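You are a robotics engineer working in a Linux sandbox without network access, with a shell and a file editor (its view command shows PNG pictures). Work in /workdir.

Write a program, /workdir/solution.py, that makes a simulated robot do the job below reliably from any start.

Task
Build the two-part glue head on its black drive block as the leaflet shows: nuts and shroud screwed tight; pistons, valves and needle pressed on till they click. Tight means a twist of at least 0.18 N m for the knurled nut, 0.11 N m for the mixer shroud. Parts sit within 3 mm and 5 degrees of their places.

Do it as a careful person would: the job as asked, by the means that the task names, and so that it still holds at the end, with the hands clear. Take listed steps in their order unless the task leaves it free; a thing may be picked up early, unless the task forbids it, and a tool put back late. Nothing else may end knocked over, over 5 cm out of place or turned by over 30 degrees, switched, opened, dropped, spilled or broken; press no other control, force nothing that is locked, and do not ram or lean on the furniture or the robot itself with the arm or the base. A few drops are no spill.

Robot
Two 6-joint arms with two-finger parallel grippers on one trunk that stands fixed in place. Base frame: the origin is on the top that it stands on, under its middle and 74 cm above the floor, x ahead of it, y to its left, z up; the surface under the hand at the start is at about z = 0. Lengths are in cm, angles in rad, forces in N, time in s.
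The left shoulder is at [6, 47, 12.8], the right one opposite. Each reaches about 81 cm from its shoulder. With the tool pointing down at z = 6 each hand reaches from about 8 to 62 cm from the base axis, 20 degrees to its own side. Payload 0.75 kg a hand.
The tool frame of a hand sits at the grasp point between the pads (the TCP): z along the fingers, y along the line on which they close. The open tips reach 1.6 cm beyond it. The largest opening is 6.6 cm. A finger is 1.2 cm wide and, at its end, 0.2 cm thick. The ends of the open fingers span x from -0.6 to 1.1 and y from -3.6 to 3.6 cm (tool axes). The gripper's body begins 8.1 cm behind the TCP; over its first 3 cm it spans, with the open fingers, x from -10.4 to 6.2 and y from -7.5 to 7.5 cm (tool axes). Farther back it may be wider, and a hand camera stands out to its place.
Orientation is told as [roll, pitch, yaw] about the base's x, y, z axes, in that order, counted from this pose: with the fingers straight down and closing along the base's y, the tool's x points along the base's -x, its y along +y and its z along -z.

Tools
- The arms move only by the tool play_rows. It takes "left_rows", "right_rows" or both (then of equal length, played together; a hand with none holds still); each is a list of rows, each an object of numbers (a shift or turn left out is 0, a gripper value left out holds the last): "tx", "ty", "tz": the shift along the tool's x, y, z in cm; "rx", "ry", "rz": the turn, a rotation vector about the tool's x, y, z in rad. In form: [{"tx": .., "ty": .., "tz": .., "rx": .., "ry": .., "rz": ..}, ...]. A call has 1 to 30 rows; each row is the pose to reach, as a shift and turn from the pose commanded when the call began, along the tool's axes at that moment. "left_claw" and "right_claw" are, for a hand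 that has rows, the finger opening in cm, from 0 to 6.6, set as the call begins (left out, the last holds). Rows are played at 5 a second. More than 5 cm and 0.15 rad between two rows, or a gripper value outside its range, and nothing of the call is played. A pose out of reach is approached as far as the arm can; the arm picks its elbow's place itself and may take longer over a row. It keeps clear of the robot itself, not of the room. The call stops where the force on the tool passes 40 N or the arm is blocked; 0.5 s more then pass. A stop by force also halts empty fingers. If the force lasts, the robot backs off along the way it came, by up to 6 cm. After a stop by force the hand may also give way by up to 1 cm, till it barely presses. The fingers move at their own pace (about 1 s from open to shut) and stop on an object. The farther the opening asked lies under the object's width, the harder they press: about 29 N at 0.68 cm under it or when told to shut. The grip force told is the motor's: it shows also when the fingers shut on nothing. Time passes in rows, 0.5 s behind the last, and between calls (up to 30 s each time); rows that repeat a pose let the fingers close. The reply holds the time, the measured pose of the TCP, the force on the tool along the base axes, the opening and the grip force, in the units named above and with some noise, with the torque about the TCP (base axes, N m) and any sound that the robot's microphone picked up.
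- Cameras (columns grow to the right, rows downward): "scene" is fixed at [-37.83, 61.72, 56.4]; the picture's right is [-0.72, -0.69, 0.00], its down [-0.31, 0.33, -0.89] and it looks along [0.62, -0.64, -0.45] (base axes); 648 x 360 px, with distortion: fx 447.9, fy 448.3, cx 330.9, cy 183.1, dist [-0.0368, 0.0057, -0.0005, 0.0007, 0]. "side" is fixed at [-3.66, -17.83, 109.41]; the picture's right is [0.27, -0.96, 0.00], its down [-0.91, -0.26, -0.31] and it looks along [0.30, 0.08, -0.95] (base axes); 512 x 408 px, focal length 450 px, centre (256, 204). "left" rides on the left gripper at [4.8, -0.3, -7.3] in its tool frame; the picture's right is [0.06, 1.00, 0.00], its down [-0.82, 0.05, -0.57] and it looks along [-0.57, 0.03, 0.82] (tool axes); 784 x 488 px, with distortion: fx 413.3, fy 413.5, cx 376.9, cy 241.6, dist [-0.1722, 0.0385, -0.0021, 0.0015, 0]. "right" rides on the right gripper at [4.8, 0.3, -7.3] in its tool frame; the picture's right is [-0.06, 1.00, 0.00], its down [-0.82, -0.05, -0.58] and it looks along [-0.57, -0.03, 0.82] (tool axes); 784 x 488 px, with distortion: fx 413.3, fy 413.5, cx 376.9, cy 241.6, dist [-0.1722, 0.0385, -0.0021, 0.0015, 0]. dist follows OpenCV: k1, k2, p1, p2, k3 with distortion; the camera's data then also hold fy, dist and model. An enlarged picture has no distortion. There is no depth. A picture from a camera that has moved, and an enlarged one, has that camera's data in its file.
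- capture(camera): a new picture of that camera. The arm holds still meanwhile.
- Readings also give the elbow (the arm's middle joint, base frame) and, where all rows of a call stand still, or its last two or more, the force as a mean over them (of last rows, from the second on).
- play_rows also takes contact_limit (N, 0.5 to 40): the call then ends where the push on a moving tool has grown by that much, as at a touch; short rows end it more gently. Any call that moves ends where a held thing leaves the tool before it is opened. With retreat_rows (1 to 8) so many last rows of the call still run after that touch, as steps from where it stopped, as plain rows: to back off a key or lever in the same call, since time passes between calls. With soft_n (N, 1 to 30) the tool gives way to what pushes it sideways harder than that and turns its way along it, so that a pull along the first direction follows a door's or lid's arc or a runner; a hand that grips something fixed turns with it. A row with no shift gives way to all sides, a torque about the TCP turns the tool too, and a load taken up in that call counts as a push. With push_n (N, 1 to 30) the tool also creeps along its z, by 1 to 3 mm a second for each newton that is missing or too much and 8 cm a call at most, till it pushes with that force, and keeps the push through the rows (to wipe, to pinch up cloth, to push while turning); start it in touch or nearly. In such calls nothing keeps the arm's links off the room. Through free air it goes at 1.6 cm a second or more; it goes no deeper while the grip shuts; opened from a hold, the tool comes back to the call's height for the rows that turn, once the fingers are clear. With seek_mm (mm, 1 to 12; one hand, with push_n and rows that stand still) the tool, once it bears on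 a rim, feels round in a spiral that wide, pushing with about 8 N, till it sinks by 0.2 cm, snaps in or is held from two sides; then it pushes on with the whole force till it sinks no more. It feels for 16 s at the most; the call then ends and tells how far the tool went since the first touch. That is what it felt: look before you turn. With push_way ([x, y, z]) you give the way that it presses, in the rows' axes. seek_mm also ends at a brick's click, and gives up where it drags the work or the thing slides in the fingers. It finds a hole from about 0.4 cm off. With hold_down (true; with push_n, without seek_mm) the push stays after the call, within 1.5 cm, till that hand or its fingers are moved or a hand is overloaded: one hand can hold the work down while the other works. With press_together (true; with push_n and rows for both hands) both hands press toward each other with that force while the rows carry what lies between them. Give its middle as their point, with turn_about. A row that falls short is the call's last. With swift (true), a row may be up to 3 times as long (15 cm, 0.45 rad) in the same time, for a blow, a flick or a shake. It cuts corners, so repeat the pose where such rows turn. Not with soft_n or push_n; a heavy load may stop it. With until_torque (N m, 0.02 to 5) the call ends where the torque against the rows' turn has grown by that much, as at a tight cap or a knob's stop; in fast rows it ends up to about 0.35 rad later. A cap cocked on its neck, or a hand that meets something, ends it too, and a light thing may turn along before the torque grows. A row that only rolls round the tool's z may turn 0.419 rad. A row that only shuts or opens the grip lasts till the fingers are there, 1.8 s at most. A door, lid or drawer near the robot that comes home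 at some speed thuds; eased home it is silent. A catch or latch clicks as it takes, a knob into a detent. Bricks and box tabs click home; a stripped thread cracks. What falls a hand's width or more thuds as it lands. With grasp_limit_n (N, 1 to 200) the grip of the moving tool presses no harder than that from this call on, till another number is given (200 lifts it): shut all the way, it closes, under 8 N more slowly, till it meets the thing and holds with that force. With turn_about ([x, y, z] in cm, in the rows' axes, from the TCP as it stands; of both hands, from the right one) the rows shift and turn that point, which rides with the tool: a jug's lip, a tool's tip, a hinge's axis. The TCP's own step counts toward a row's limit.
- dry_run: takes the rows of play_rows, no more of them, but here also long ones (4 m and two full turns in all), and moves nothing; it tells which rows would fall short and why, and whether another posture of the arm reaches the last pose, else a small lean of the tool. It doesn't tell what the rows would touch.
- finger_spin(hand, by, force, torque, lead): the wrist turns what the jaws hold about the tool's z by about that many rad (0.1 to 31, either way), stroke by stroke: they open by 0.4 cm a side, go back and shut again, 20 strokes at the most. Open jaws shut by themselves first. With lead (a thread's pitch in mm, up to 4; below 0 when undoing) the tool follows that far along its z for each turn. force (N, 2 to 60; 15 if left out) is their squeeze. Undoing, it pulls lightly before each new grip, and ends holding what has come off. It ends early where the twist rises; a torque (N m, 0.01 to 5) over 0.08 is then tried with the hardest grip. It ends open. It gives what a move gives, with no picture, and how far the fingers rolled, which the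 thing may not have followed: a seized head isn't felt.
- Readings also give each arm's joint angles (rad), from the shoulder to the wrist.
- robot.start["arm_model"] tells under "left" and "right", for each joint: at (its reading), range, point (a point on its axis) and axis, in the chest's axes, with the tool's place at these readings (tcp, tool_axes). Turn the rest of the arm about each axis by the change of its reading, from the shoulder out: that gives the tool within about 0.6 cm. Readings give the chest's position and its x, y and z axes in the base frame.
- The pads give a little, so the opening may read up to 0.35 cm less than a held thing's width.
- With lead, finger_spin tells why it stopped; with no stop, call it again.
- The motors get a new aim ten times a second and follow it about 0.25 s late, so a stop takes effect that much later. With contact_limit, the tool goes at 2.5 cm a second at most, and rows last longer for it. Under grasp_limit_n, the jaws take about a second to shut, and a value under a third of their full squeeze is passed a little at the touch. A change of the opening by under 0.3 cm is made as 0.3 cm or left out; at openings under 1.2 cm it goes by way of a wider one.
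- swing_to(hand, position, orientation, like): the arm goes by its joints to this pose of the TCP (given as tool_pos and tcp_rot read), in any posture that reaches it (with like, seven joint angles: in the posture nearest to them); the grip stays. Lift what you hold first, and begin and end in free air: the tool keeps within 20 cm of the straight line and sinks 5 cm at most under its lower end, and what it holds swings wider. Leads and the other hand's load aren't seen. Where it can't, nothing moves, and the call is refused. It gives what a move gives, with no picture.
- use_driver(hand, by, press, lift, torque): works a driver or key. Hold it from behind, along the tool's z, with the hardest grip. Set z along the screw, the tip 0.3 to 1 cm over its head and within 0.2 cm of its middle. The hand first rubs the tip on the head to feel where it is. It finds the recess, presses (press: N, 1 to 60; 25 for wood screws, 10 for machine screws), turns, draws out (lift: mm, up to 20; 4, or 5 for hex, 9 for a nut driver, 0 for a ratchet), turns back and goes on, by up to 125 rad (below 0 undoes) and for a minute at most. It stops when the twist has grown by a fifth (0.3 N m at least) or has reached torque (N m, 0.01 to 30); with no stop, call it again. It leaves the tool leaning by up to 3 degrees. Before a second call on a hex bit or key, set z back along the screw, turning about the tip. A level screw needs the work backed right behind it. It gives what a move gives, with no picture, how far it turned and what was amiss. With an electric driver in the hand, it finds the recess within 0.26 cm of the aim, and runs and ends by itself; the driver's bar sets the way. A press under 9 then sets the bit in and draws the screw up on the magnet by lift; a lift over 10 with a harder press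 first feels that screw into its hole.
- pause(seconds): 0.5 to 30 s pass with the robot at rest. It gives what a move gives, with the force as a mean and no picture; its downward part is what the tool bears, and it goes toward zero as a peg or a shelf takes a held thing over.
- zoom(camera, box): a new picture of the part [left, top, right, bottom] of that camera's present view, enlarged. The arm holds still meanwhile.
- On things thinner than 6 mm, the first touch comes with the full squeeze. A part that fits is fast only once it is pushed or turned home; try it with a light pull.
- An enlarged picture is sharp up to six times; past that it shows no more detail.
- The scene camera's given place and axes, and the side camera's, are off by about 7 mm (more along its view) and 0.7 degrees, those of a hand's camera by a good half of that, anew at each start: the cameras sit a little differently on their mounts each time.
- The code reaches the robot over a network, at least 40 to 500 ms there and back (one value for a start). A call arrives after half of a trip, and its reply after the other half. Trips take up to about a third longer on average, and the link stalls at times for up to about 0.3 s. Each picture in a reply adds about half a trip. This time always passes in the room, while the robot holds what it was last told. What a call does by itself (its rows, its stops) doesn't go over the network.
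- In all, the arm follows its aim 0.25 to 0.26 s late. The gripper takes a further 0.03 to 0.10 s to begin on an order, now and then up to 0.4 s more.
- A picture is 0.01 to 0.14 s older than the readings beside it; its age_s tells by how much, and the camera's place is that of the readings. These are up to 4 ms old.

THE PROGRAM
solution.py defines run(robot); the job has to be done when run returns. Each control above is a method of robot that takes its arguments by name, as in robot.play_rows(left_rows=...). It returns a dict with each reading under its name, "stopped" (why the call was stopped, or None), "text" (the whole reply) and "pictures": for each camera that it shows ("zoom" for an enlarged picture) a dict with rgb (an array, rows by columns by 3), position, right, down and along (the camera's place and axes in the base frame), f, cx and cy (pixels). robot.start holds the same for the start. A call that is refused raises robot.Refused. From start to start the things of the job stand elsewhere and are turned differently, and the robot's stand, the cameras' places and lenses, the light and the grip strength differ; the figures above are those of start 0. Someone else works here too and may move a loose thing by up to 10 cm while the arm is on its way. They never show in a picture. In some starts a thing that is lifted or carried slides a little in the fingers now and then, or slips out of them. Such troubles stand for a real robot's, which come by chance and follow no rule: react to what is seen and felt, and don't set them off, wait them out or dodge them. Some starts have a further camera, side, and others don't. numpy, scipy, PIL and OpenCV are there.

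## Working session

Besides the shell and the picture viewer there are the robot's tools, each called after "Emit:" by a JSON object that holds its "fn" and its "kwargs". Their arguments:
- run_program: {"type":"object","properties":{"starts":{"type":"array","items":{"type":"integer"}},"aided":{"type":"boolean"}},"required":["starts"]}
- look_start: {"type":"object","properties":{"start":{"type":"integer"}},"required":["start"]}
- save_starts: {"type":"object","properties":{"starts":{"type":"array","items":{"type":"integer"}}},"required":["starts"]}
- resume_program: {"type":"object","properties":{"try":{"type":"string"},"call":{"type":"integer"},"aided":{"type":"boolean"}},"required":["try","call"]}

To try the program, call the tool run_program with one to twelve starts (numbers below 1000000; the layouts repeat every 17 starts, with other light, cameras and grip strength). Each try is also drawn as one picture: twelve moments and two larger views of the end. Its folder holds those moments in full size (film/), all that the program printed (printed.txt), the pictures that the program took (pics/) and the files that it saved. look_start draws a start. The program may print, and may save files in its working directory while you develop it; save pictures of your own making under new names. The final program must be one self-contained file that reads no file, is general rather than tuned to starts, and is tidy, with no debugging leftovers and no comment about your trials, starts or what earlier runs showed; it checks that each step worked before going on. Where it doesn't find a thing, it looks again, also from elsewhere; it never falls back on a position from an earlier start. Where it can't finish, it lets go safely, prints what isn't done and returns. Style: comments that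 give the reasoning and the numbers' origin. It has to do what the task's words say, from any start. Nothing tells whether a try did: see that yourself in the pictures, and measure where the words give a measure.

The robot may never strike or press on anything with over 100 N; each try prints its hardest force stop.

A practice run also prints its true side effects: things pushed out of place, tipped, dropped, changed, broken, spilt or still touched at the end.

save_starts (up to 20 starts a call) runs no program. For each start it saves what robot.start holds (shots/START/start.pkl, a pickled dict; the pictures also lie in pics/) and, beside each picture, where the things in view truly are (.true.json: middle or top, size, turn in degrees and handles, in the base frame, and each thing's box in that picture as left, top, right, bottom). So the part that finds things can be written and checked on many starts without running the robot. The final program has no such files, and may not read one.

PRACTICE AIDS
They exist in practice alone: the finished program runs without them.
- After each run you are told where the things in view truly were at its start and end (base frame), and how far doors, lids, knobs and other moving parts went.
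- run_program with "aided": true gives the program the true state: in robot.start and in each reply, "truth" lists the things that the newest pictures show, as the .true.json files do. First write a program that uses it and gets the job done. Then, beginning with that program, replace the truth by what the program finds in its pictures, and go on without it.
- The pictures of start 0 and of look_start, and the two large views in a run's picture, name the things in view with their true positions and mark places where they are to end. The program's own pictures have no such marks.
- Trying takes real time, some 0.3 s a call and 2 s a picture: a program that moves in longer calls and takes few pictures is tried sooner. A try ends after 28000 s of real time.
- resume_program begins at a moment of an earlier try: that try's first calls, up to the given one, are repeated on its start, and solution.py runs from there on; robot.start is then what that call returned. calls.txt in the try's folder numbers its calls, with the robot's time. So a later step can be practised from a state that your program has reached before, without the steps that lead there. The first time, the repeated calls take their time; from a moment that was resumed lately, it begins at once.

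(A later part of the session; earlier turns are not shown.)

View /workdir/runs/052_start152/film.png

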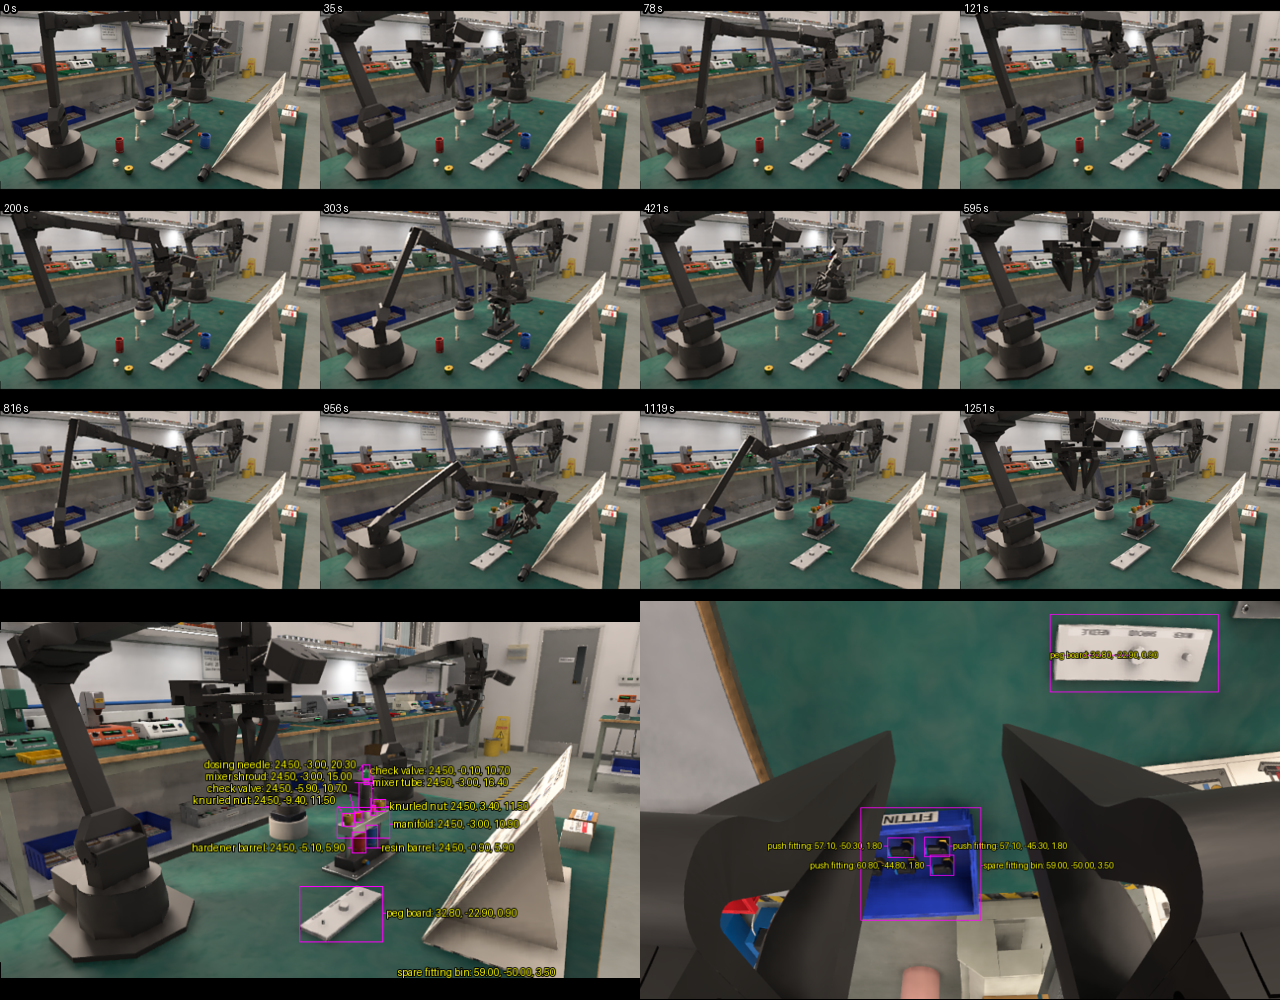

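View /workdir/runs/052_start157/film.png

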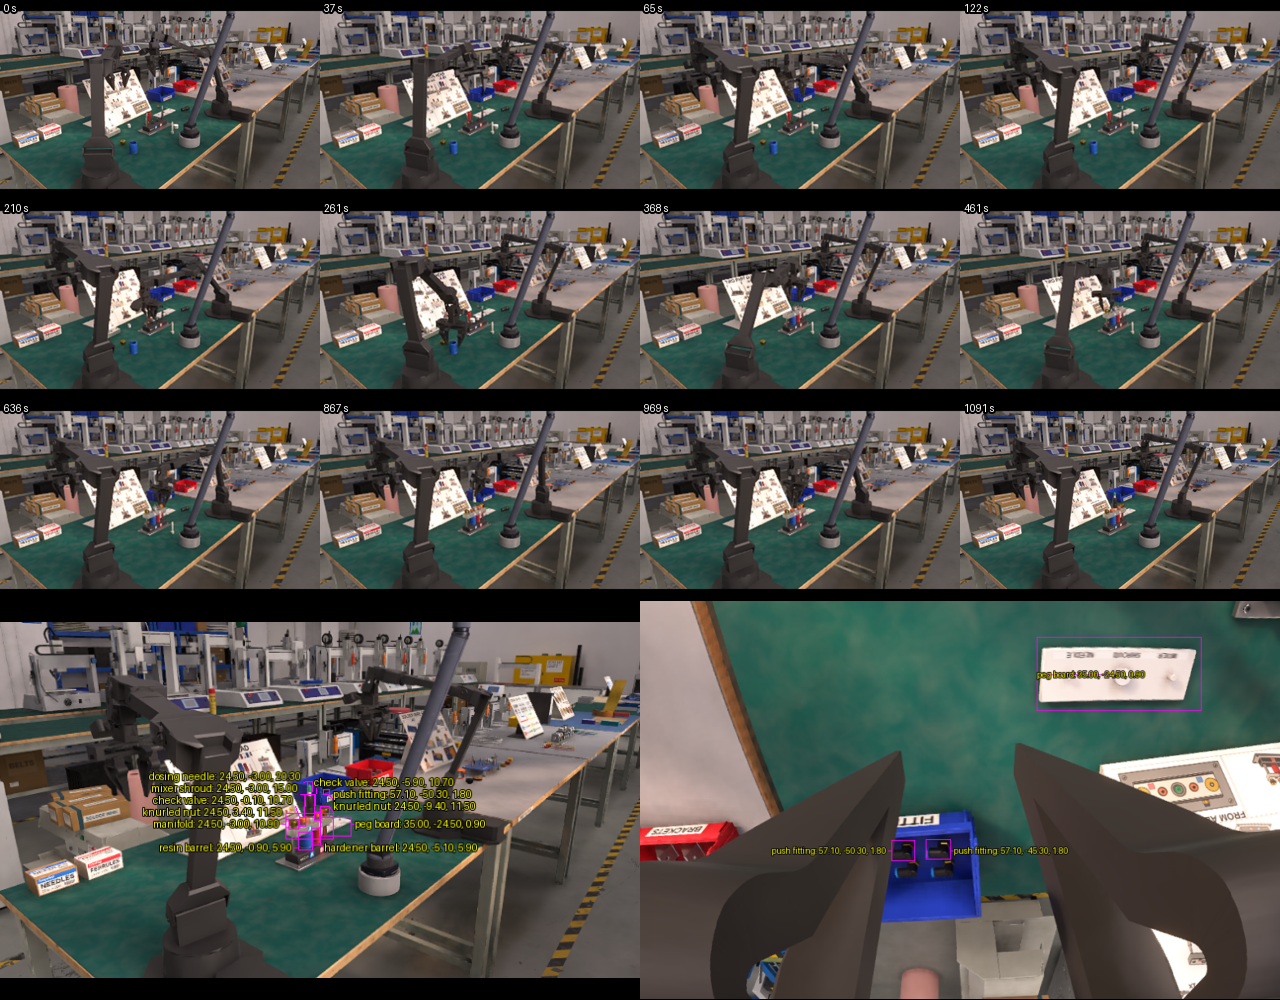

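```bash
cd /workdir; head -c 1500 runs/052_start152/calls.txt; echo; grep -c . runs/052_start152/calls.txt; grep -i -m5 "snap\|click\|heard" runs/052_start152/calls.txt; ls runs/052_start152/pics | grep png | tr '\n' ' '; cat dev/mont.py | head -20
```

```text
1 2.4 s play_rows
2 4.5 s play_rows
3 6.1 s pause
4 6.6 s capture
5 9.6 s play_rows
6 11.2 s pause
7 11.7 s capture
8 13.9 s play_rows
9 15.4 s pause
10 15.9 s capture
11 18.2 s play_rows
12 19.7 s pause
13 20.3 s capture
14 24.1 s play_rows
15 25.5 s pause
16 26.1 s capture
17 29.3 s play_rows
18 30.8 s pause
19 31.2 s capture
20 33.5 s play_rows
21 35.1 s pause
22 35.6 s capture
23 38.1 s play_rows
24 39.6 s pause
25 40.1 s capture
26 42.4 s play_rows
27 43.9 s pause
28 44.5 s capture
29 48.8 s play_rows
30 50.3 s pause
31 50.9 s capture
32 53.2 s play_rows
33 54.8 s pause
34 55.4 s capture
35 59.0 s play_rows
36 60.6 s pause
37 61.1 s capture
38 63.5 s play_rows
39 65.0 s pause
40 65.5 s capture
41 70.1 s play_rows
42 73.1 s play_rows
43 74.5 s pause
44 75.0 s capture
45 78.2 s play_rows
46 79.7 s pause
47 80.2 s capture
48 82.8 s play_rows
49 84.3 s pause
50 84.8 s capture
51 87.2 s play_rows
52 88.7 s pause
53 89.2 s capture
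54 93.2 s play_rows
55 94.7 s pause
56 95.2 s capture
57 98.0 s play_rows
58 99.5 s pause
59 100.0 s capture
60 107.4 s play_rows
61 109.0 s pause
62 109.7 s capture
63 112.3 s play_rows
64 113.8 s pause
65 114.3 s capture
66 116.3 s play_rows
67 117.8 s pause
68 118.4 s capture
69 120.6 s play_rows
70 122.0 s pause
71 122.5 s capture
72 124.8 s play_rows
73 126.4 s pause
74 126.9 s capture
75 128.9 s play_rows
76 130.4 s pause
77 130.9 s capture
78 135.4 s play_rows
79 136.9 s pause
80 137.3 s capture
81 157.2 s play_rows
82 159.4 s play_rows
83 160
610
000_left.png 000_right.png 000_scene.png 000_side.png 005_left.png 009_left.png 012_left.png 016_left.png 020_left.png 024_left.png 028_left.png 031_left.png 035_left.png 039_left.png 043_left.png 047_left.png 050_left.png 055_right.png 059_right.png 063_right.png 066_right.png 070_right.png 074_right.png 078_right.png 082_right.png 085_right.png 089_right.png 092_right.png 096_right.png 100_right.png 105_left.png 110_right.png 114_right.png 117_right.png 122_right.png 126_right.png 136_right.png 154_right.png 165_right.png 181_right.png 200_right.png 221_right.png 224_right.png 233_right.png 250_right.png 255_left.png 263_left.png 283_left.png 287_left.png 295_left.png 310_left.png 357_right.png 365_right.png 381_right.png 448_right.png 459_right.png 469_right.png 478_right.png 488_right.png 496_right.png 514_right.png 524_right.png 533_right.png 543_right.png 561_right.png 569_right.png 582_right.png 585_right.png 592_right.png 609_right.png 639_right.png 649_right.png import sys
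from PIL import Image, ImageDraw
def mont(files,out,cols=3,scale=0.66):
    ims=[Image.open(f).convert('RGB') if isinstance(f,str) else Image.fromarray(f) for f in files]
    w,h=int(max(i.size[0] for i in ims)*scale),int(max(i.size[1] for i in ims)*scale)
    W=Image.new('RGB',(w*cols,h*((len(ims)+cols-1)//cols)))
    for i,(im,f) in enumerate(zip(ims,files)):
        im=im.resize((int(im.size[0]*scale),int(im.size[1]*scale)),Image.LANCZOS)
        ImageDraw.Draw(im).text((3,3),f.split('/')[-1] if isinstance(f,str) else str(i),fill=(255,255,0))
        W.paste(im,((i%cols)*w,(i//cols)*h))
    W.save(out)
if __name__=='__main__':
    mont(sys.argv[3:],'/workdir/pics/m.png',int(sys.argv[1]),float(sys.argv[2]))
```

```bash
cd /workdir/runs/052_start152/pics; python3 /workdir/dev/mont.py 3 .62 165_right.png 181_right.png 200_right.png 224_right.png 233_right.png 263_left.png
```

```text
(no output)
```

View /workdir/pics/m.png

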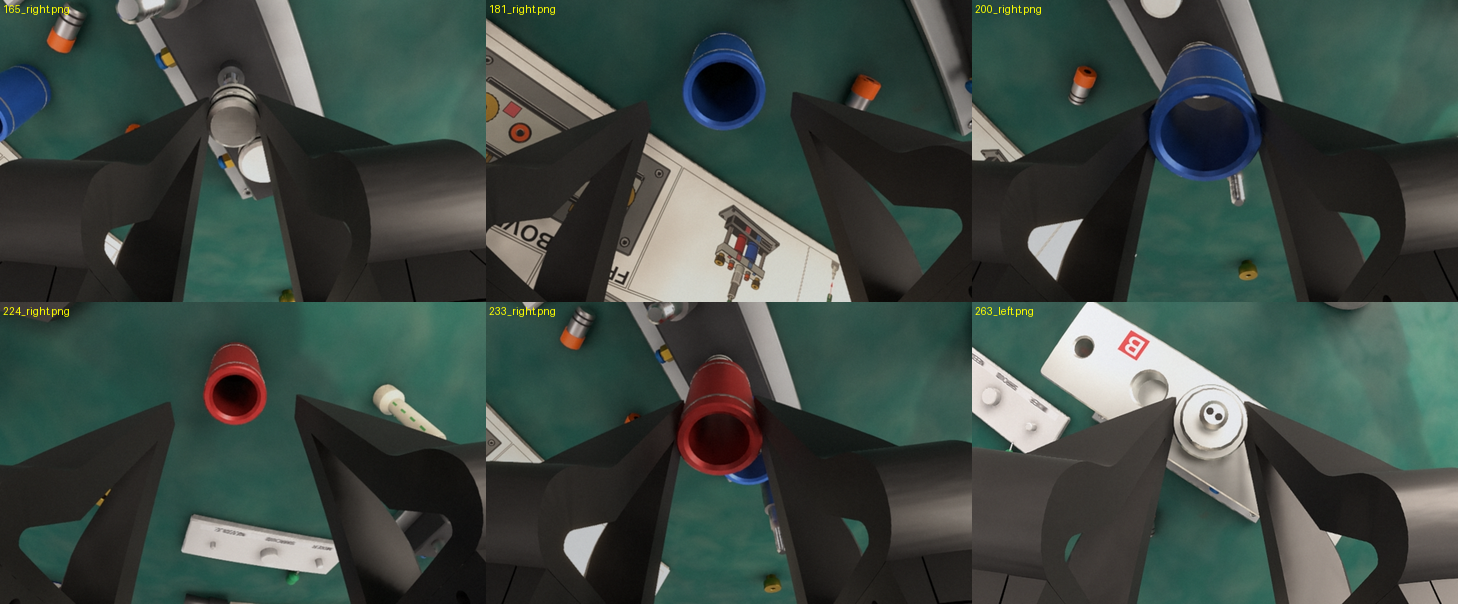

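Emit:
{"fn": "run_program", "kwargs": {"starts": [137,161,162,163,164,165,166,167,168,169,170,171], "aided": false}}

```text
start 137: the program ran to its end; ended at 1078 s after 613 calls; force stops 0; side effects: none; picture: runs/053_start137/film.png
truly, at the start (base frame, cm): resin barrel middle [24.3, 27.1, 2.5], turned 97.0 degrees; hardener barrel middle [27.6, -9.9, 2.5], turned -47.0 degrees; manifold middle [36.1, 24.6, 3.0], turned -119.0 degrees; mixer tube middle [16.4, 0.7, 3.4], turned 49.0 degrees; large piston middle [37.3, 3.2, 0.9], turned 49.0 degrees; small piston middle [21.5, -24.3, 0.9], turned -148.0 degrees; knurled nut middle [13.5, 18.4, 1.1], turned 78.0 degrees; check valve middle [37.5, -28.0, 0.7], turned -54.0 degrees; knurled nut middle [13.3, -29.0, 1.1], turned -14.0 degrees; check valve middle [9.0, 2.0, 0.7], turned 77.0 degrees; mixer shroud middle [21.8, -13.3, 1.4], turned 55.0 degrees; dosing needle middle [39.3, 9.0, 0.6], turned -179.0 degrees; push fitting middle [57.1, -45.4, 1.8], turned -92.0 degrees; push fitting middle [57.1, -40.3, 1.8], turned -89.0 degrees; push fitting middle [57.1, -35.3, 1.8], turned -94.0 degrees; spare fitting bin middle [59.0, -40.0, 3.5], turned -88.0 degrees
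truly, at the end (base frame, cm): resin barrel middle [24.5, 9.1, 5.9], turned 79.0 degrees; hardener barrel middle [24.5, 4.9, 5.9], turned 177.0 degrees; manifold middle [24.5, 7.0, 10.9], turned -90.0 degrees; mixer tube middle [24.5, 7.0, 16.4], turned 115.0 degrees; large piston middle [24.5, 9.1, 5.5], turned 49.0 degrees; small piston middle [24.5, 4.9, 5.5], turned -113.0 degrees; knurled nut middle [24.5, 13.4, 11.5], turned -1.0 degrees; check valve middle [24.5, 4.1, 10.7], turned 101.0 degrees; knurled nut middle [24.5, 0.6, 11.5], turned -35.0 degrees; check valve middle [24.5, 9.9, 10.7], turned -106.0 degrees; mixer shroud middle [24.5, 7.0, 15.0], turned 2.0 degrees; dosing needle middle [24.5, 7.0, 20.3], turned 23.0 degrees; push fitting middle [57.1, -40.3, 1.8], turned -89.0 degrees; push fitting middle [57.1, -45.4, 1.8], turned -92.0 degrees; push fitting middle [57.1, -35.3, 1.8], turned -94.0 degrees; peg board middle [35.0, -14.5, 0.9], turned -90.0 degrees
Setback with the small piston: it is not where it was.
The glue head is built.

start 161: the program ran to its end; ended at 1149 s after 709 calls; force stops 0; side effects: none; picture: runs/053_start161/film.png
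truly, at the start (base frame, cm): resin barrel middle [8.0, 22.5, 2.5], turned 108.0 degrees; hardener barrel middle [41.8, -33.3, 2.5], turned -11.0 degrees; manifold middle [29.3, 12.9, 3.0], turned -76.0 degrees; mixer tube middle [27.0, -37.4, 3.4], turned -107.0 degrees; large piston middle [20.2, 31.1, 0.9], turned 106.0 degrees; small piston middle [23.2, -17.7, 0.9], turned -170.0 degrees; knurled nut middle [3.9, 7.4, 1.1], turned 32.0 degrees; check valve middle [39.1, 12.0, 0.7], turned -170.0 degrees; knurled nut middle [14.9, -6.1, 1.1], turned -142.0 degrees; check valve middle [39.2, -2.3, 0.7], turned -111.0 degrees; mixer shroud middle [40.0, 3.0, 1.4], turned -165.0 degrees; dosing needle middle [5.8, -8.1, 0.6], turned 16.0 degrees; peg board middle [35.0, -24.5, 0.9], turned -90.0 degrees; leaflet middle [56.8, 4.0, 13.3], turned -86.0 degrees
truly, at the end (base frame, cm): resin barrel middle [24.5, -0.9, 5.9], turned -156.0 degrees; hardener barrel middle [24.5, -5.1, 5.9], turned 35.0 degrees; manifold middle [24.5, -3.0, 10.9], turned -90.0 degrees; mixer tube middle [24.5, -3.0, 16.4], turned -60.0 degrees; large piston middle [24.5, -0.9, 5.5], turned 84.0 degrees; small piston middle [24.5, -5.1, 5.5], turned -149.0 degrees; knurled nut middle [24.5, 3.4, 11.5], turned -13.0 degrees; check valve middle [24.5, -0.1, 10.7], turned -142.0 degrees; knurled nut middle [24.5, -9.4, 11.5], turned 115.0 degrees; check valve middle [24.5, -5.9, 10.7], turned 173.0 degrees; mixer shroud middle [24.5, -3.0, 15.0], turned 39.0 degrees; dosing needle middle [24.5, -3.0, 20.3], turned -41.0 degrees; peg board middle [35.0, -24.5, 0.9], turned -90.0 degrees; push fitting middle [57.1, -45.3, 1.8], turned -94.0 degrees; push fitting middle [57.1, -50.3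, 1.8], turned -89.0 degrees; push fitting middle [57.1, -55.4, 1.8], turned -92.0 degrees
Setback with the check valve: it leans in its hole.
Setback with the check valve: it has slid too far in the fingers.
The glue head is built.

start 162: the program ran to its end; ended at 1278 s after 609 calls; force stops 0; side effects: none; picture: runs/053_start162/film.png
truly, at the start (base frame, cm): resin barrel middle [4.5, 24.7, 2.5], turned -27.0 degrees; hardener barrel middle [29.7, 0.7, 2.5], turned 169.0 degrees; manifold middle [31.3, 11.9, 3.0], turned 73.0 degrees; mixer tube middle [16.3, -26.8, 3.4], turned 67.0 degrees; large piston middle [18.6, 25.9, 0.9], turned -33.0 degrees; small piston middle [11.5, -7.6, 0.9], turned -11.0 degrees; knurled nut middle [24.9, 24.3, 1.1], turned -56.0 degrees; check valve middle [14.9, -19.2, 0.7], turned 30.0 degrees; knurled nut middle [23.3, -18.8, 1.1], turned 132.0 degrees; check valve middle [2.0, -27.2, 0.7], turned -143.0 degrees; mixer shroud middle [22.5, -9.4, 1.7], turned -20.0 degrees; dosing needle middle [23.0, -23.3, 0.6], turned 155.0 degrees; leaflet middle [50.2, -6.1, 13.3], turned -94.0 degrees; peg board middle [30.0, -19.5, 0.9], turned -90.0 degrees
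truly, at the end (base frame, cm): resin barrel middle [19.5, 4.1, 5.9], turned -101.0 degrees; hardener barrel middle [19.5, -0.2, 5.9], turned 146.0 degrees; manifold middle [19.5, 2.0, 10.9], turned -90.0 degrees; mixer tube middle [19.5, 2.0, 16.4], turned -17.0 degrees; large piston middle [19.5, 4.1, 5.5], turned -28.0 degrees; knurled nut middle [19.5, 8.4, 11.5], turned -103.0 degrees; check valve middle [19.5, 4.9, 10.7], turned -121.0 degrees; knurled nut middle [19.5, -4.4, 11.5], turned 121.0 degrees; check valve middle [19.5, -0.9, 10.7], turned 87.0 degrees; mixer shroud middle [19.5, 2.0, 15.0], turned 33.0 degrees; dosing needle middle [19.5, 2.0, 20.3], turned -20.0 degrees; push fitting middle [52.1, -40.3, 1.8], turned -94.0 degrees; push fitting middle [52.1, -45.3, 1.8], turned -89.0 degrees; push fitting middle [52.1, -50.4, 1.8], turned -92.0 degrees; peg board middle [30.0, -19.5, 0.9], turned -90.0 degrees; spare fitting bin middle [54.0, -45.0, 3.5], turned -88.0 degrees
The glue head is built.

start 163: the program ran to its end; ended at 970 s after 585 calls; force stops 0; side effects: none; picture: runs/053_start163/film.png
truly, at the start (base frame, cm): resin barrel middle [33.8, 16.4, 2.5], turned -102.0 degrees; hardener barrel middle [38.9, 0.7, 2.5], turned -47.0 degrees; manifold middle [27.2, 38.7, 3.0], turned 29.0 degrees; mixer tube middle [24.6, -5.2, 3.4], turned -172.0 degrees; large piston middle [22.6, 29.0, 0.9], turned -36.0 degrees; small piston middle [9.4, 0.1, 0.9], turned 145.0 degrees; knurled nut middle [6.7, 31.7, 1.1], turned 18.0 degrees; check valve middle [19.7, -13.3, 0.7], turned 169.0 degrees; knurled nut middle [14.3, -28.0, 1.1], turned 56.0 degrees; check valve middle [38.8, 7.4, 0.7], turned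 -124.0 degrees; mixer shroud middle [43.1, -17.1, 1.4], turned -107.0 degrees; dosing needle middle [26.1, -18.3, 0.6], turned -105.0 degrees; leaflet middle [55.3, 17.2, 13.3], turned -95.0 degrees; push fitting middle [57.1, -45.4, 1.8], turned -92.0 degrees; push fitting middle [57.1, -40.3, 1.8], turned -89.0 degrees; push fitting middle [57.1, -35.3, 1.8], turned -94.0 degrees
truly, at the end (base frame, cm): resin barrel middle [24.5, 9.1, 5.9], turned -125.0 degrees; hardener barrel middle [24.5, 4.9, 5.9], turned 172.0 degrees; manifold middle [24.5, 7.0, 10.9], turned -90.0 degrees; mixer tube middle [24.5, 7.0, 16.4], turned 58.0 degrees; large piston middle [24.5, 9.1, 5.5], turned -48.0 degrees; small piston middle [24.5, 4.9, 5.5], turned 36.0 degrees; knurled nut middle [24.5, 13.4, 11.5], turned -28.0 degrees; check valve middle [24.5, 4.1, 10.7], turned -108.0 degrees; knurled nut middle [24.5, 0.6, 11.5], turned 47.0 degrees; check valve middle [24.5, 9.9, 10.7], turned -68.0 degrees; mixer shroud middle [24.5, 7.0, 15.0], turned -79.0 degrees; dosing needle middle [24.5, 7.0, 20.3], turned -42.0 degrees; push fitting middle [57.1, -40.3, 1.8], turned -89.0 degrees; push fitting middle [57.1, -45.4, 1.8], turned -92.0 degrees; push fitting middle [57.1, -35.3, 1.8], turned -94.0 degrees; peg board middle [35.0, -14.5, 0.9], turned -90.0 degrees
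The glue head is built.

start 164: the program ran to its end; ended at 1300 s after 671 calls; force stops 0; side effects: none; picture: runs/053_start164/film.png
truly, at the start (base frame, cm): resin barrel middle [28.1, 11.3, 2.5], turned -82.0 degrees; hardener barrel middle [29.6, -35.8, 2.5], turned -70.0 degrees; manifold middle [17.4, 29.8, 3.0], turned 147.0 degrees; mixer tube middle [36.3, -16.2, 4.2], turned 81.0 degrees; large piston middle [11.8, 19.8, 0.9], turned 21.0 degrees; small piston middle [32.2, 6.5, 0.9], turned 9.0 degrees; knurled nut middle [9.8, -8.2, 1.1], turned 39.0 degrees; check valve middle [12.8, 8.5, 0.7], turned -34.0 degrees; knurled nut middle [18.9, -45.4, 1.1], turned 92.0 degrees; check valve middle [21.6, -20.0, 0.7], turned -89.0 degrees; mixer shroud middle [23.0, -16.6, 1.4], turned -97.0 degrees; dosing needle middle [14.7, -25.6, 0.6], turned 32.0 degrees; peg board middle [34.9, -14.5, 0.9], turned -96.0 degrees; leaflet middle [50.3, -8.9, 13.3], turned -91.0 degrees
truly, at the end (base frame, cm): resin barrel middle [19.5, -0.9, 5.9], turned -53.0 degrees; hardener barrel middle [19.5, -5.1, 5.9], turned -28.0 degrees; manifold middle [19.5, -3.0, 10.9], turned -90.0 degrees; mixer tube middle [19.5, -3.0, 16.4], turned 102.0 degrees; large piston middle [19.5, -0.9, 5.5], turned 11.0 degrees; small piston middle [19.5, -5.1, 5.5], turned 82.0 degrees; knurled nut middle [19.5, 3.4, 11.5], turned 59.0 degrees; check valve middle [19.5, -0.1, 10.7], turned 83.0 degrees; knurled nut middle [19.5, -9.4, 11.5], turned 117.0 degrees; check valve middle [19.5, -5.9, 10.7], turned 111.0 degrees; mixer shroud middle [19.5, -3.0, 15.0], turned -99.0 degrees; dosing needle middle [19.5, -3.0, 20.3], turned 1.0 degrees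; push fitting middle [52.1, -45.3, 1.8], turned -94.0 degrees; push fitting middle [52.1, -50.3, 1.8], turned -89.0 degrees; push fitting middle [52.1, -55.4, 1.8], turned -92.0 degrees; spare fitting bin middle [54.0, -50.0, 3.5], turned -88.0 degrees
Setback with the mixer shroud: it is not where it was.
The glue head is built.

start 165: the program ran to its end; ended at 1099 s after 659 calls; force stops 0; side effects: none; picture: runs/053_start165/film.png
truly, at the start (base frame, cm): resin barrel middle [33.2, 22.5, 2.5], turned -103.0 degrees; hardener barrel middle [0.1, -22.1, 2.5], turned 147.0 degrees; manifold middle [24.5, 27.6, 3.0], turned -98.0 degrees; mixer tube middle [35.5, 5.6, 3.4], turned 52.0 degrees; large piston middle [35.4, 15.2, 0.9], turned 18.0 degrees; small piston middle [10.5, -8.8, 0.9], turned -90.0 degrees; knurled nut middle [14.9, 17.5, 1.1], turned 117.0 degrees; check valve middle [31.7, -6.2, 0.7], turned -122.0 degrees; knurled nut middle [7.6, -13.3, 1.1], turned -65.0 degrees; check valve middle [11.8, -22.9, 0.7], turned -151.0 degrees; mixer shroud middle [22.1, -35.3, 1.4], turned -85.0 degrees; dosing needle middle [16.3, -15.3, 0.6], turned -31.0 degrees; peg board middle [30.0, -19.5, 0.9], turned -90.0 degrees; leaflet middle [50.0, 14.3, 13.3], turned -89.0 degrees
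truly, at the end (base frame, cm): resin barrel middle [19.6, 4.1, 5.9], turned 72.0 degrees; hardener barrel middle [19.5, -0.1, 5.9], turned 79.0 degrees; manifold middle [19.5, 2.0, 10.9], turned -90.0 degrees; mixer tube middle [19.5, 2.0, 16.4], turned 77.0 degrees; large piston middle [19.5, 4.1, 5.5], turned 5.0 degrees; small piston middle [19.5, -0.1, 5.5], turned -74.0 degrees; knurled nut middle [19.5, 8.4, 11.5], turned 48.0 degrees; check valve middle [19.5, 4.9, 10.7], turned -86.0 degrees; knurled nut middle [19.5, -4.4, 11.5], turned -71.0 degrees; check valve middle [19.5, -0.9, 10.7], turned 68.0 degrees; mixer shroud middle [19.5, 2.0, 15.0], turned -29.0 degrees; dosing needle middle [19.5, 2.0, 20.3], turned -34.0 degrees; push fitting middle [52.1, -40.3, 1.8], turned -94.0 degrees; push fitting middle [52.1, -45.3, 1.8], turned -89.0 degrees; push fitting middle [52.1, -50.4, 1.8], turned -92.0 degrees; spare fitting bin middle [54.0, -45.0, 3.5], turned -88.0 degrees
Setback with the resin barrel: it slipped out of the fingers.
The glue head is built.

start 166: the program ran to its end; ended at 1109 s after 643 calls; force stops 0; side effects: none; picture: runs/053_start166/film.png
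truly, at the start (base frame, cm): resin barrel middle [35.0, 8.5, 2.5], turned -143.0 degrees; hardener barrel middle [26.3, -18.5, 2.5], turned -72.0 degrees; manifold middle [29.3, 36.3, 3.0], turned 86.0 degrees; mixer tube middle [14.3, -16.2, 3.4], turned -161.0 degrees; large piston middle [44.7, 20.9, 0.9], turned -40.0 degrees; small piston middle [7.9, -28.5, 0.9], turned 98.0 degrees; knurled nut middle [8.3, 20.6, 1.1], turned 169.0 degrees; check valve middle [22.5, 8.2, 0.7], turned 43.0 degrees; knurled nut middle [34.8, -6.2, 1.1], turned 26.0 degrees; check valve middle [9.2, -14.9, 0.7], turned -68.0 degrees; mixer shroud middle [19.4, -36.3, 1.4], turned -85.0 degrees; dosing needle middle [39.4, -0.7, 0.6], turned 95.0 degrees; peg board middle [35.0, -24.5, 0.9], turned -90.0 degrees; leaflet middle [56.2, -8.7, 13.3], turned -96.0 degrees
truly, at the end (base frame, cm): resin barrel middle [24.5, -0.9, 5.9], turned -158.0 degrees; hardener barrel middle [24.5, -5.1, 5.9], turned -62.0 degrees; manifold middle [24.5, -3.0, 10.9], turned -90.0 degrees; mixer tube middle [24.5, -3.0, 16.4], turned -94.0 degrees; large piston middle [24.5, -0.9, 5.5], turned -85.0 degrees; small piston middle [24.5, -5.1, 5.5], turned 132.0 degrees; knurled nut middle [24.5, 3.4, 11.5], turned 166.0 degrees; check valve middle [24.5, -0.2, 10.7], turned -71.0 degrees; knurled nut middle [24.5, -9.4, 11.5], turned 16.0 degrees; check valve middle [24.5, -5.9, 10.7], turned 115.0 degrees; mixer shroud middle [24.5, -3.0, 15.0], turned -92.0 degrees; dosing needle middle [24.5, -3.0, 20.3], turned -20.0 degrees; peg board middle [35.0, -24.5, 0.9], turned -90.0 degrees; push fitting middle [57.1, -45.3, 1.8], turned -94.0 degrees; push fitting middle [57.1, -50.3, 1.8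], turned -89.0 degrees; push fitting middle [57.1, -55.4, 1.8], turned -92.0 degrees
The glue head is built.

start 167: the program ran to its end; ended at 1211 s after 613 calls; force stops 0; side effects: none; picture: runs/053_start167/film.png
truly, at the start (base frame, cm): resin barrel middle [1.4, 13.4, 2.5], turned 157.0 degrees; hardener barrel middle [0.6, -20.3, 2.5], turned 143.0 degrees; manifold middle [23.8, 0.1, 3.0], turned 133.0 degrees; mixer tube middle [28.9, -14.0, 3.4], turned -21.0 degrees; large piston middle [9.3, 27.9, 0.9], turned -46.0 degrees; small piston middle [5.2, 5.8, 0.9], turned -114.0 degrees; knurled nut middle [19.9, 18.4, 1.1], turned 147.0 degrees; check valve middle [2.8, -30.9, 0.7], turned 124.0 degrees; knurled nut middle [40.5, -37.4, 1.1], turned 87.0 degrees; check valve middle [32.3, -31.3, 0.7], turned -84.0 degrees; mixer shroud middle [20.8, -17.6, 1.4], turned -77.0 degrees; dosing needle middle [6.0, -7.0, 0.6], turned -30.0 degrees; leaflet middle [45.4, 2.6, 13.3], turned -98.0 degrees; peg board middle [25.0, -29.5, 0.9], turned -90.0 degrees; parts box middle [51.7, 33.3, 2.3], turned -87.0 degrees
truly, at the end (base frame, cm): resin barrel middle [14.5, -5.9, 5.9], turned 145.0 degrees; hardener barrel middle [14.5, -10.1, 5.9], turned 61.0 degrees; manifold middle [14.5, -8.0, 10.9], turned -90.0 degrees; mixer tube middle [14.5, -8.0, 16.4], turned -54.0 degrees; large piston middle [14.5, -5.9, 5.5], turned -11.0 degrees; small piston middle [14.5, -10.1, 5.5], turned -126.0 degrees; knurled nut middle [14.5, -1.6, 11.5], turned 172.0 degrees; check valve middle [14.5, -5.1, 10.7], turned 177.0 degrees; knurled nut middle [14.5, -14.4, 11.5], turned -39.0 degrees; check valve middle [14.5,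 -10.9, 10.7], turned 47.0 degrees; mixer shroud middle [14.5, -8.0, 15.0], turned -55.0 degrees; dosing needle middle [14.5, -8.0, 20.3], turned 14.0 degrees; peg board middle [25.0, -29.5, 0.9], turned -90.0 degrees; push fitting middle [47.1, -50.3, 1.8], turned -94.0 degrees; parts box middle [52.1, 44.8, 2.3], turned -90.0 degrees; push fitting middle [50.8, -49.8, 1.8], turned -85.0 degrees
Setback with the check valve: it is not where it was.
The glue head is built.

start 168: the program ran to its end; ended at 960 s after 572 calls; force stops 0; side effects: none; picture: runs/053_start168/film.png
truly, at the start (base frame, cm): resin barrel middle [31.5, 15.0, 2.5], turned -67.0 degrees; hardener barrel middle [35.9, -6.5, 2.5], turned 169.0 degrees; manifold middle [15.2, 6.6, 3.0], turned -97.0 degrees; mixer tube middle [41.6, -17.1, 3.4], turned 142.0 degrees; large piston middle [35.2, 20.4, 0.9], turned -178.0 degrees; small piston middle [37.8, 5.6, 0.9], turned -81.0 degrees; knurled nut middle [11.4, 27.7, 1.1], turned 133.0 degrees; check valve middle [18.2, -6.1, 0.7], turned 45.0 degrees; knurled nut middle [27.4, -17.5, 1.1], turned -42.0 degrees; check valve middle [36.9, -11.7, 0.7], turned -106.0 degrees; mixer shroud middle [26.5, -27.1, 1.4], turned 34.0 degrees; dosing needle middle [20.1, -16.3, 0.6], turned 137.0 degrees; leaflet middle [53.4, 7.7, 13.3], turned -85.0 degrees; peg board middle [35.0, -24.5, 0.9], turned -90.0 degrees
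truly, at the end (base frame, cm): resin barrel middle [24.5, -0.9, 5.9], turned -85.0 degrees; hardener barrel middle [24.5, -5.1, 5.9], turned 168.0 degrees; manifold middle [24.5, -3.0, 10.9], turned -90.0 degrees; mixer tube middle [24.5, -3.0, 16.4], turned 168.0 degrees; large piston middle [24.5, -0.9, 5.5], turned 143.0 degrees; small piston middle [24.5, -5.1, 5.5], turned -104.0 degrees; knurled nut middle [24.5, 3.4, 11.5], turned 111.0 degrees; check valve middle [24.5, -0.1, 10.7], turned 89.0 degrees; knurled nut middle [24.5, -9.4, 11.5], turned -62.0 degrees; check valve middle [24.5, -5.9, 10.7], turned 95.0 degrees; mixer shroud middle [24.5, -3.0, 15.0], turned -44.0 degrees; dosing needle middle [24.5, -3.0, 20.3], turned -34.0 degrees; peg board middle [35.0, -24.5, 0.9], turned -90.0 degrees; push fitting middle [57.1, -45.3, 1.8], turned -94.0 degrees; push fitting middle [57.1, -50.3, 1.8], turned -89.0 degrees; push fitting middle [57.1, -55.4, 1.8], turned -92.0 degrees
The glue head is built.

start 169: the program ran to its end; ended at 1035 s after 617 calls; force stops 0; side effects: none; picture: runs/053_start169/film.png
truly, at the start (base frame, cm): resin barrel middle [39.1, -10.0, 2.5], turned 65.0 degrees; hardener barrel middle [16.3, -31.6, 2.5], turned 179.0 degrees; manifold middle [3.6, 24.2, 3.0], turned -79.0 degrees; mixer tube middle [15.0, -21.3, 3.4], turned -110.0 degrees; large piston middle [6.5, -8.2, 0.9], turned -104.0 degrees; small piston middle [21.5, -38.0, 0.9], turned -94.0 degrees; knurled nut middle [30.9, 27.7, 1.1], turned 118.0 degrees; check valve middle [34.2, -2.5, 0.7], turned 32.0 degrees; knurled nut middle [28.1, -38.7, 1.1], turned -95.0 degrees; check valve middle [32.8, -11.5, 0.7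], turned -156.0 degrees; mixer shroud middle [46.6, -26.5, 1.4], turned 8.0 degrees; dosing needle middle [36.7, -18.2, 0.8], turned -78.0 degrees; peg board middle [32.8, -22.9, 0.9], turned -90.0 degrees; leaflet middle [54.9, -1.1, 13.3], turned -85.0 degrees
truly, at the end (base frame, cm): resin barrel middle [24.5, -0.9, 5.9], turned 84.0 degrees; hardener barrel middle [24.5, -5.1, 5.9], turned -134.0 degrees; manifold middle [24.5, -3.0, 10.9], turned -90.0 degrees; mixer tube middle [24.5, -3.0, 16.4], turned -120.0 degrees; large piston middle [24.5, -0.9, 5.5], turned -90.0 degrees; small piston middle [24.5, -5.1, 5.5], turned -94.0 degrees; knurled nut middle [24.5, 3.4, 11.5], turned 80.0 degrees; check valve middle [24.5, -0.1, 10.7], turned 80.0 degrees; knurled nut middle [24.5, -9.4, 11.5], turned -71.0 degrees; check valve middle [24.5, -5.9, 10.7], turned 11.0 degrees; mixer shroud middle [24.5, -3.0, 15.0], turned 164.0 degrees; dosing needle middle [24.5, -3.0, 20.3], turned -67.0 degrees; peg board middle [32.8, -22.9, 0.9], turned -90.0 degrees; push fitting middle [57.1, -45.3, 1.8], turned -94.0 degrees; push fitting middle [57.1, -50.3, 1.8], turned -89.0 degrees; spare fitting bin middle [59.0, -50.0, 3.5], turned -88.0 degrees
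Setback with the large piston: it is not where it was.
The glue head is built.

start 170: the program ran to its end; ended at 1191 s after 673 calls; force stops 0; side effects: none; picture: runs/053_start170/film.png
truly, at the start (base frame, cm): resin barrel middle [3.7, 22.8, 2.5], turned 87.0 degrees; hardener barrel middle [39.4, -3.7, 2.5], turned 37.0 degrees; manifold middle [31.8, 17.0, 3.0], turned -30.0 degrees; mixer tube middle [20.6, -0.2, 4.2], turned 5.0 degrees; large piston middle [32.2, -3.3, 0.9], turned -14.0 degrees; small piston middle [40.1, -13.2, 0.9], turned 108.0 degrees; knurled nut middle [32.6, 25.5, 1.1], turned 178.0 degrees; check valve middle [12.2, -10.3, 0.7], turned -27.0 degrees; knurled nut middle [36.8, -38.8, 1.1], turned 77.0 degrees; check valve middle [41.3, 3.7, 0.7], turned -66.0 degrees; mixer shroud middle [12.1, -18.7, 1.4], turned -157.0 degrees; dosing needle middle [32.4, -23.1, 1.4], turned 67.0 degrees; peg board middle [30.2, -23.2, 0.9], turned -69.0 degrees; push fitting middle [57.1, -45.3, 1.8], turned -94.0 degrees; push fitting middle [57.1, -50.3, 1.8], turned -89.0 degrees; push fitting middle [57.1, -55.4, 1.8], turned -92.0 degrees
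truly, at the end (base frame, cm): resin barrel middle [24.5, -0.9, 5.9], turned -155.0 degrees; hardener barrel middle [24.5, -5.1, 5.9], turned 49.0 degrees; manifold middle [24.5, -3.0, 10.9], turned -90.0 degrees; mixer tube middle [24.5, -2.9, 16.4], turned 80.0 degrees; large piston middle [24.5, -0.9, 5.5], turned -5.0 degrees; small piston middle [24.5, -5.1, 5.5], turned 130.0 degrees; knurled nut middle [24.5, 3.4, 11.5], turned 137.0 degrees; check valve middle [24.5, -5.9, 10.7], turned 115.0 degrees; knurled nut middle [24.5, -9.4, 11.5], turned 115.0 degrees; check valve middle [24.5, -0.1, 10.7], turned -79.0 degrees; mixer shroud middle [24.5, -3.0, 15.0], turned -73.0 degrees; dosing needle middle [24.5, -2.9, 20.3], turned 14.0 degrees; peg board middle [30.2, -23.2, 0.9], turned -69.0 degrees; push fitting middle [57.1, -45.3, 1.8], turned -94.0 degrees; push fitting middle [57.1, -50.3, 1.8], turned -89.0 degrees; spare fitting bin middle [59.0, -50.0, 3.5], turned -88.0 degrees
Setback with the resin barrel: it is not where it was.
The glue head is built.

start 171: the program ran to its end; ended at 1035 s after 617 calls; force stops 0; side effects: none; picture: runs/053_start171/film.png
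truly, at the start (base frame, cm): resin barrel middle [24.3, 27.1, 2.5], turned 97.0 degrees; hardener barrel middle [27.6, -9.9, 2.5], turned -47.0 degrees; manifold middle [36.1, 24.6, 3.0], turned -119.0 degrees; mixer tube middle [16.4, 0.7, 3.4], turned 49.0 degrees; large piston middle [37.3, 3.2, 0.9], turned 49.0 degrees; small piston middle [21.5, -24.3, 0.9], turned -148.0 degrees; knurled nut middle [13.5, 18.4, 1.1], turned 78.0 degrees; check valve middle [37.5, -28.0, 0.7], turned -54.0 degrees; knurled nut middle [13.3, -29.0, 1.1], turned -14.0 degrees; check valve middle [9.0, 2.0, 0.7], turned 77.0 degrees; mixer shroud middle [21.8, -13.3, 1.4], turned 55.0 degrees; dosing needle middle [39.3, 9.0, 0.6], turned -179.0 degrees; push fitting middle [57.1, -45.4, 1.8], turned -92.0 degrees; parts box middle [61.7, 48.4, 2.3], turned -87.0 degrees; push fitting middle [57.1, -40.3, 1.8], turned -89.0 degrees; push fitting middle [57.1, -35.3, 1.8], turned -94.0 degrees
truly, at the end (base frame, cm): resin barrel middle [24.5, 9.1, 5.9], turned 83.0 degrees; hardener barrel middle [24.5, 4.9, 5.9], turned 173.0 degrees; manifold middle [24.5, 7.0, 10.9], turned -90.0 degrees; mixer tube middle [24.5, 7.0, 16.4], turned 127.0 degrees; large piston middle [24.5, 9.1, 5.5], turned 47.0 degrees; small piston middle [24.5, 4.9, 5.5], turned -137.0 degrees; knurled nut middle [24.5, 13.4, 11.5], turned -3.0 degrees; check valve middle [24.5, 4.1, 10.7], turned 85.0 degrees; knurled nut middle [24.5, 0.6, 11.5], turned -38.0 degrees; check valve middle [24.5, 9.9, 10.7], turned -84.0 degrees; mixer shroud middle [24.5, 7.0, 15.0], turned -4.0 degrees; dosing needle middle [24.5, 7.0, 20.3], turned 19.0 degrees; push fitting middle [57.1, -40.3, 1.8], turned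 -89.0 degrees; push fitting middle [57.1, -45.4, 1.8], turned -92.0 degrees; push fitting middle [57.1, -35.3, 1.8], turned -94.0 degrees; peg board middle [35.0, -14.5, 0.9], turned -90.0 degrees
The glue head is built.
```

```bash
cd /workdir; cmp solution.py dev/final_v4.py && cmp solution.py runs/053_start171/solution.py && cmp solution.py runs/052_start149/solution.py && echo "same file as tested"; grep -n "DEV\|open(\|pickle\|truth\| log(" solution.py; cat runs/05[23]_start*/printed.txt | sed 's/Setback with the [a-z ]*: //' | sort | uniq -c; ls runs/053_start162/pics | grep png | tr '\n' ' '; cd runs/053_start162/pics; python3 /workdir/dev/mont.py 4 .48 $(ls *.png | awk -F_ '$1>=125 && $1<=275' | head -12)
```

```text
same file as tested
     24 The glue head is built.
      3 it did not go in.
      1 it has slid too far in the fingers.
     12 it is not where it was.
      1 it leans in its hole.
      4 it slipped out of the fingers.
      1 the fingers slid off it.
000_left.png 000_right.png 000_scene.png 000_side.png 005_left.png 008_left.png 012_left.png 016_left.png 020_left.png 024_left.png 028_left.png 032_left.png 035_left.png 039_left.png 043_left.png 047_left.png 050_left.png 055_right.png 059_right.png 063_right.png 067_right.png 071_right.png 075_right.png 079_right.png 082_right.png 086_right.png 090_right.png 093_right.png 097_right.png 101_right.png 106_left.png 111_right.png 115_right.png 118_right.png 123_left.png 132_left.png 151_right.png 161_right.png 182_left.png 191_left.png 207_left.png 212_right.png 236_right.png 252_right.png 257_left.png 266_left.png 281_left.png 284_left.png 296_left.png 313_left.png 358_right.png 369_right.png 384_right.png 416_right.png 426_right.png 436_right.png 447_right.png 456_left.png 464_left.png 485_right.png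 495_right.png 505_right.png 514_right.png 533_right.png 541_right.png 558_right.png 562_right.png 570_right.png 581_left.png 589_left.png 609_left.png 642_right.png 652_right.png 
```

View /workdir/runs/053_start164/film.png

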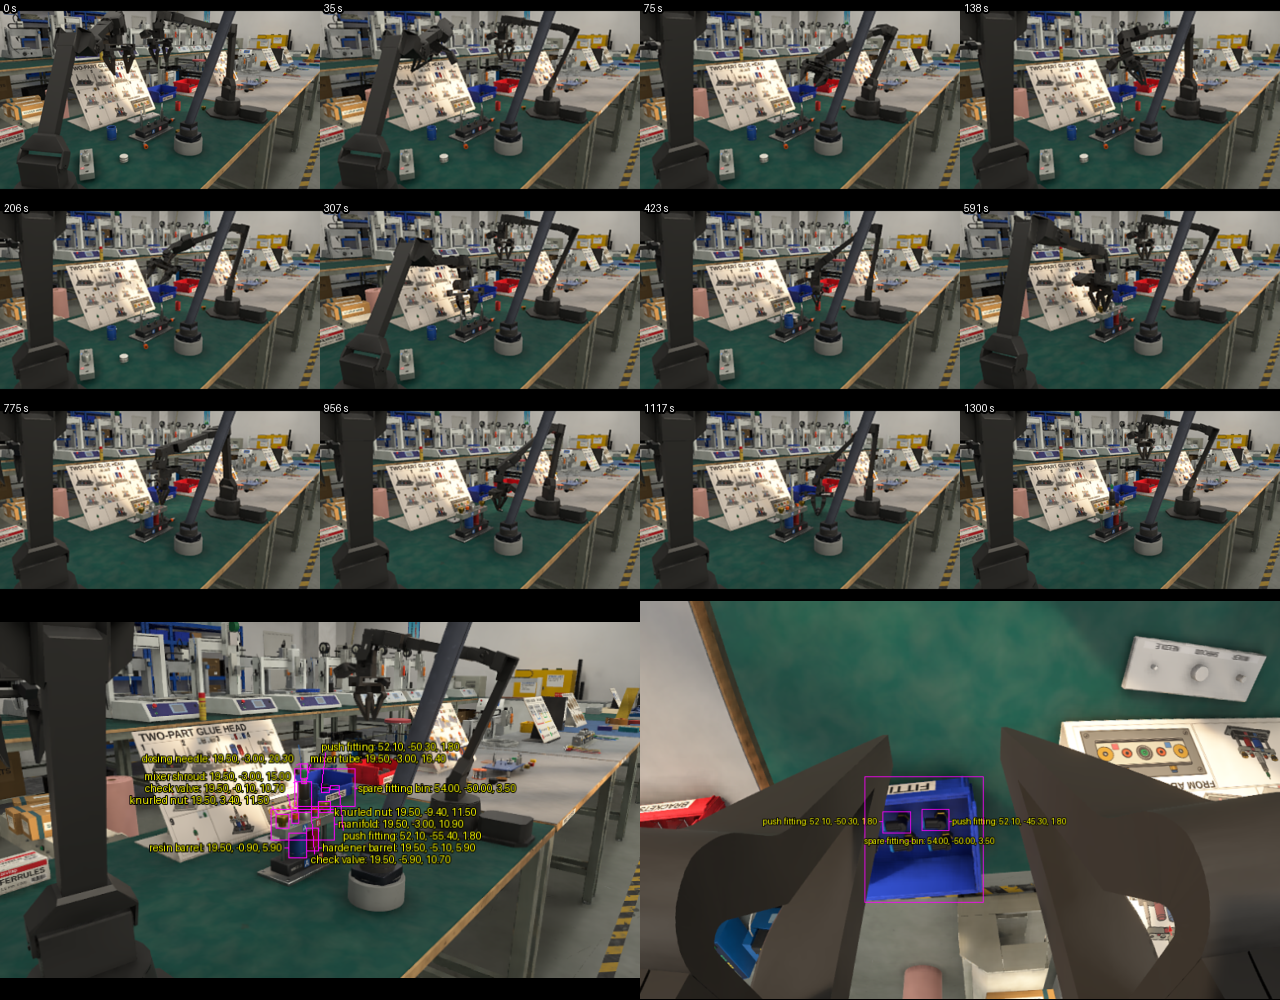

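View /workdir/pics/m.png

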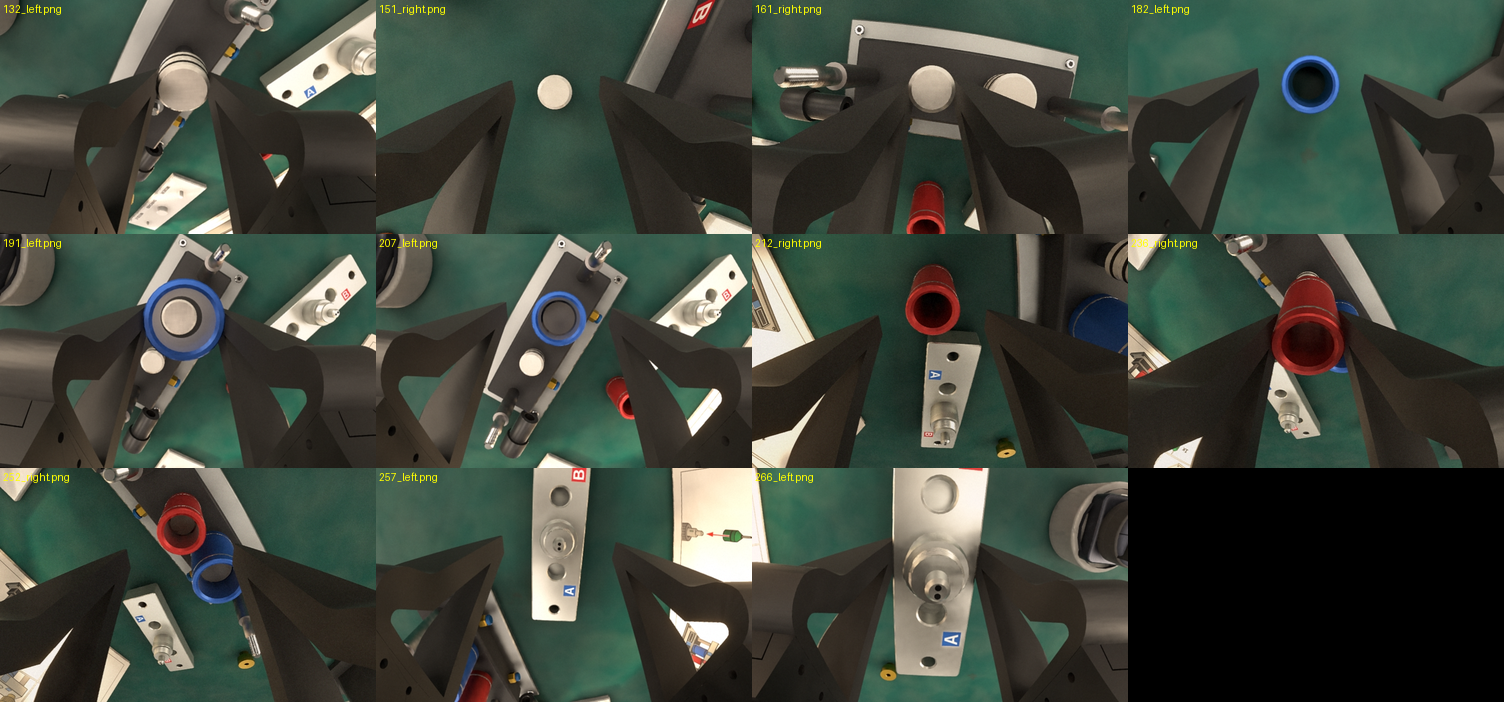

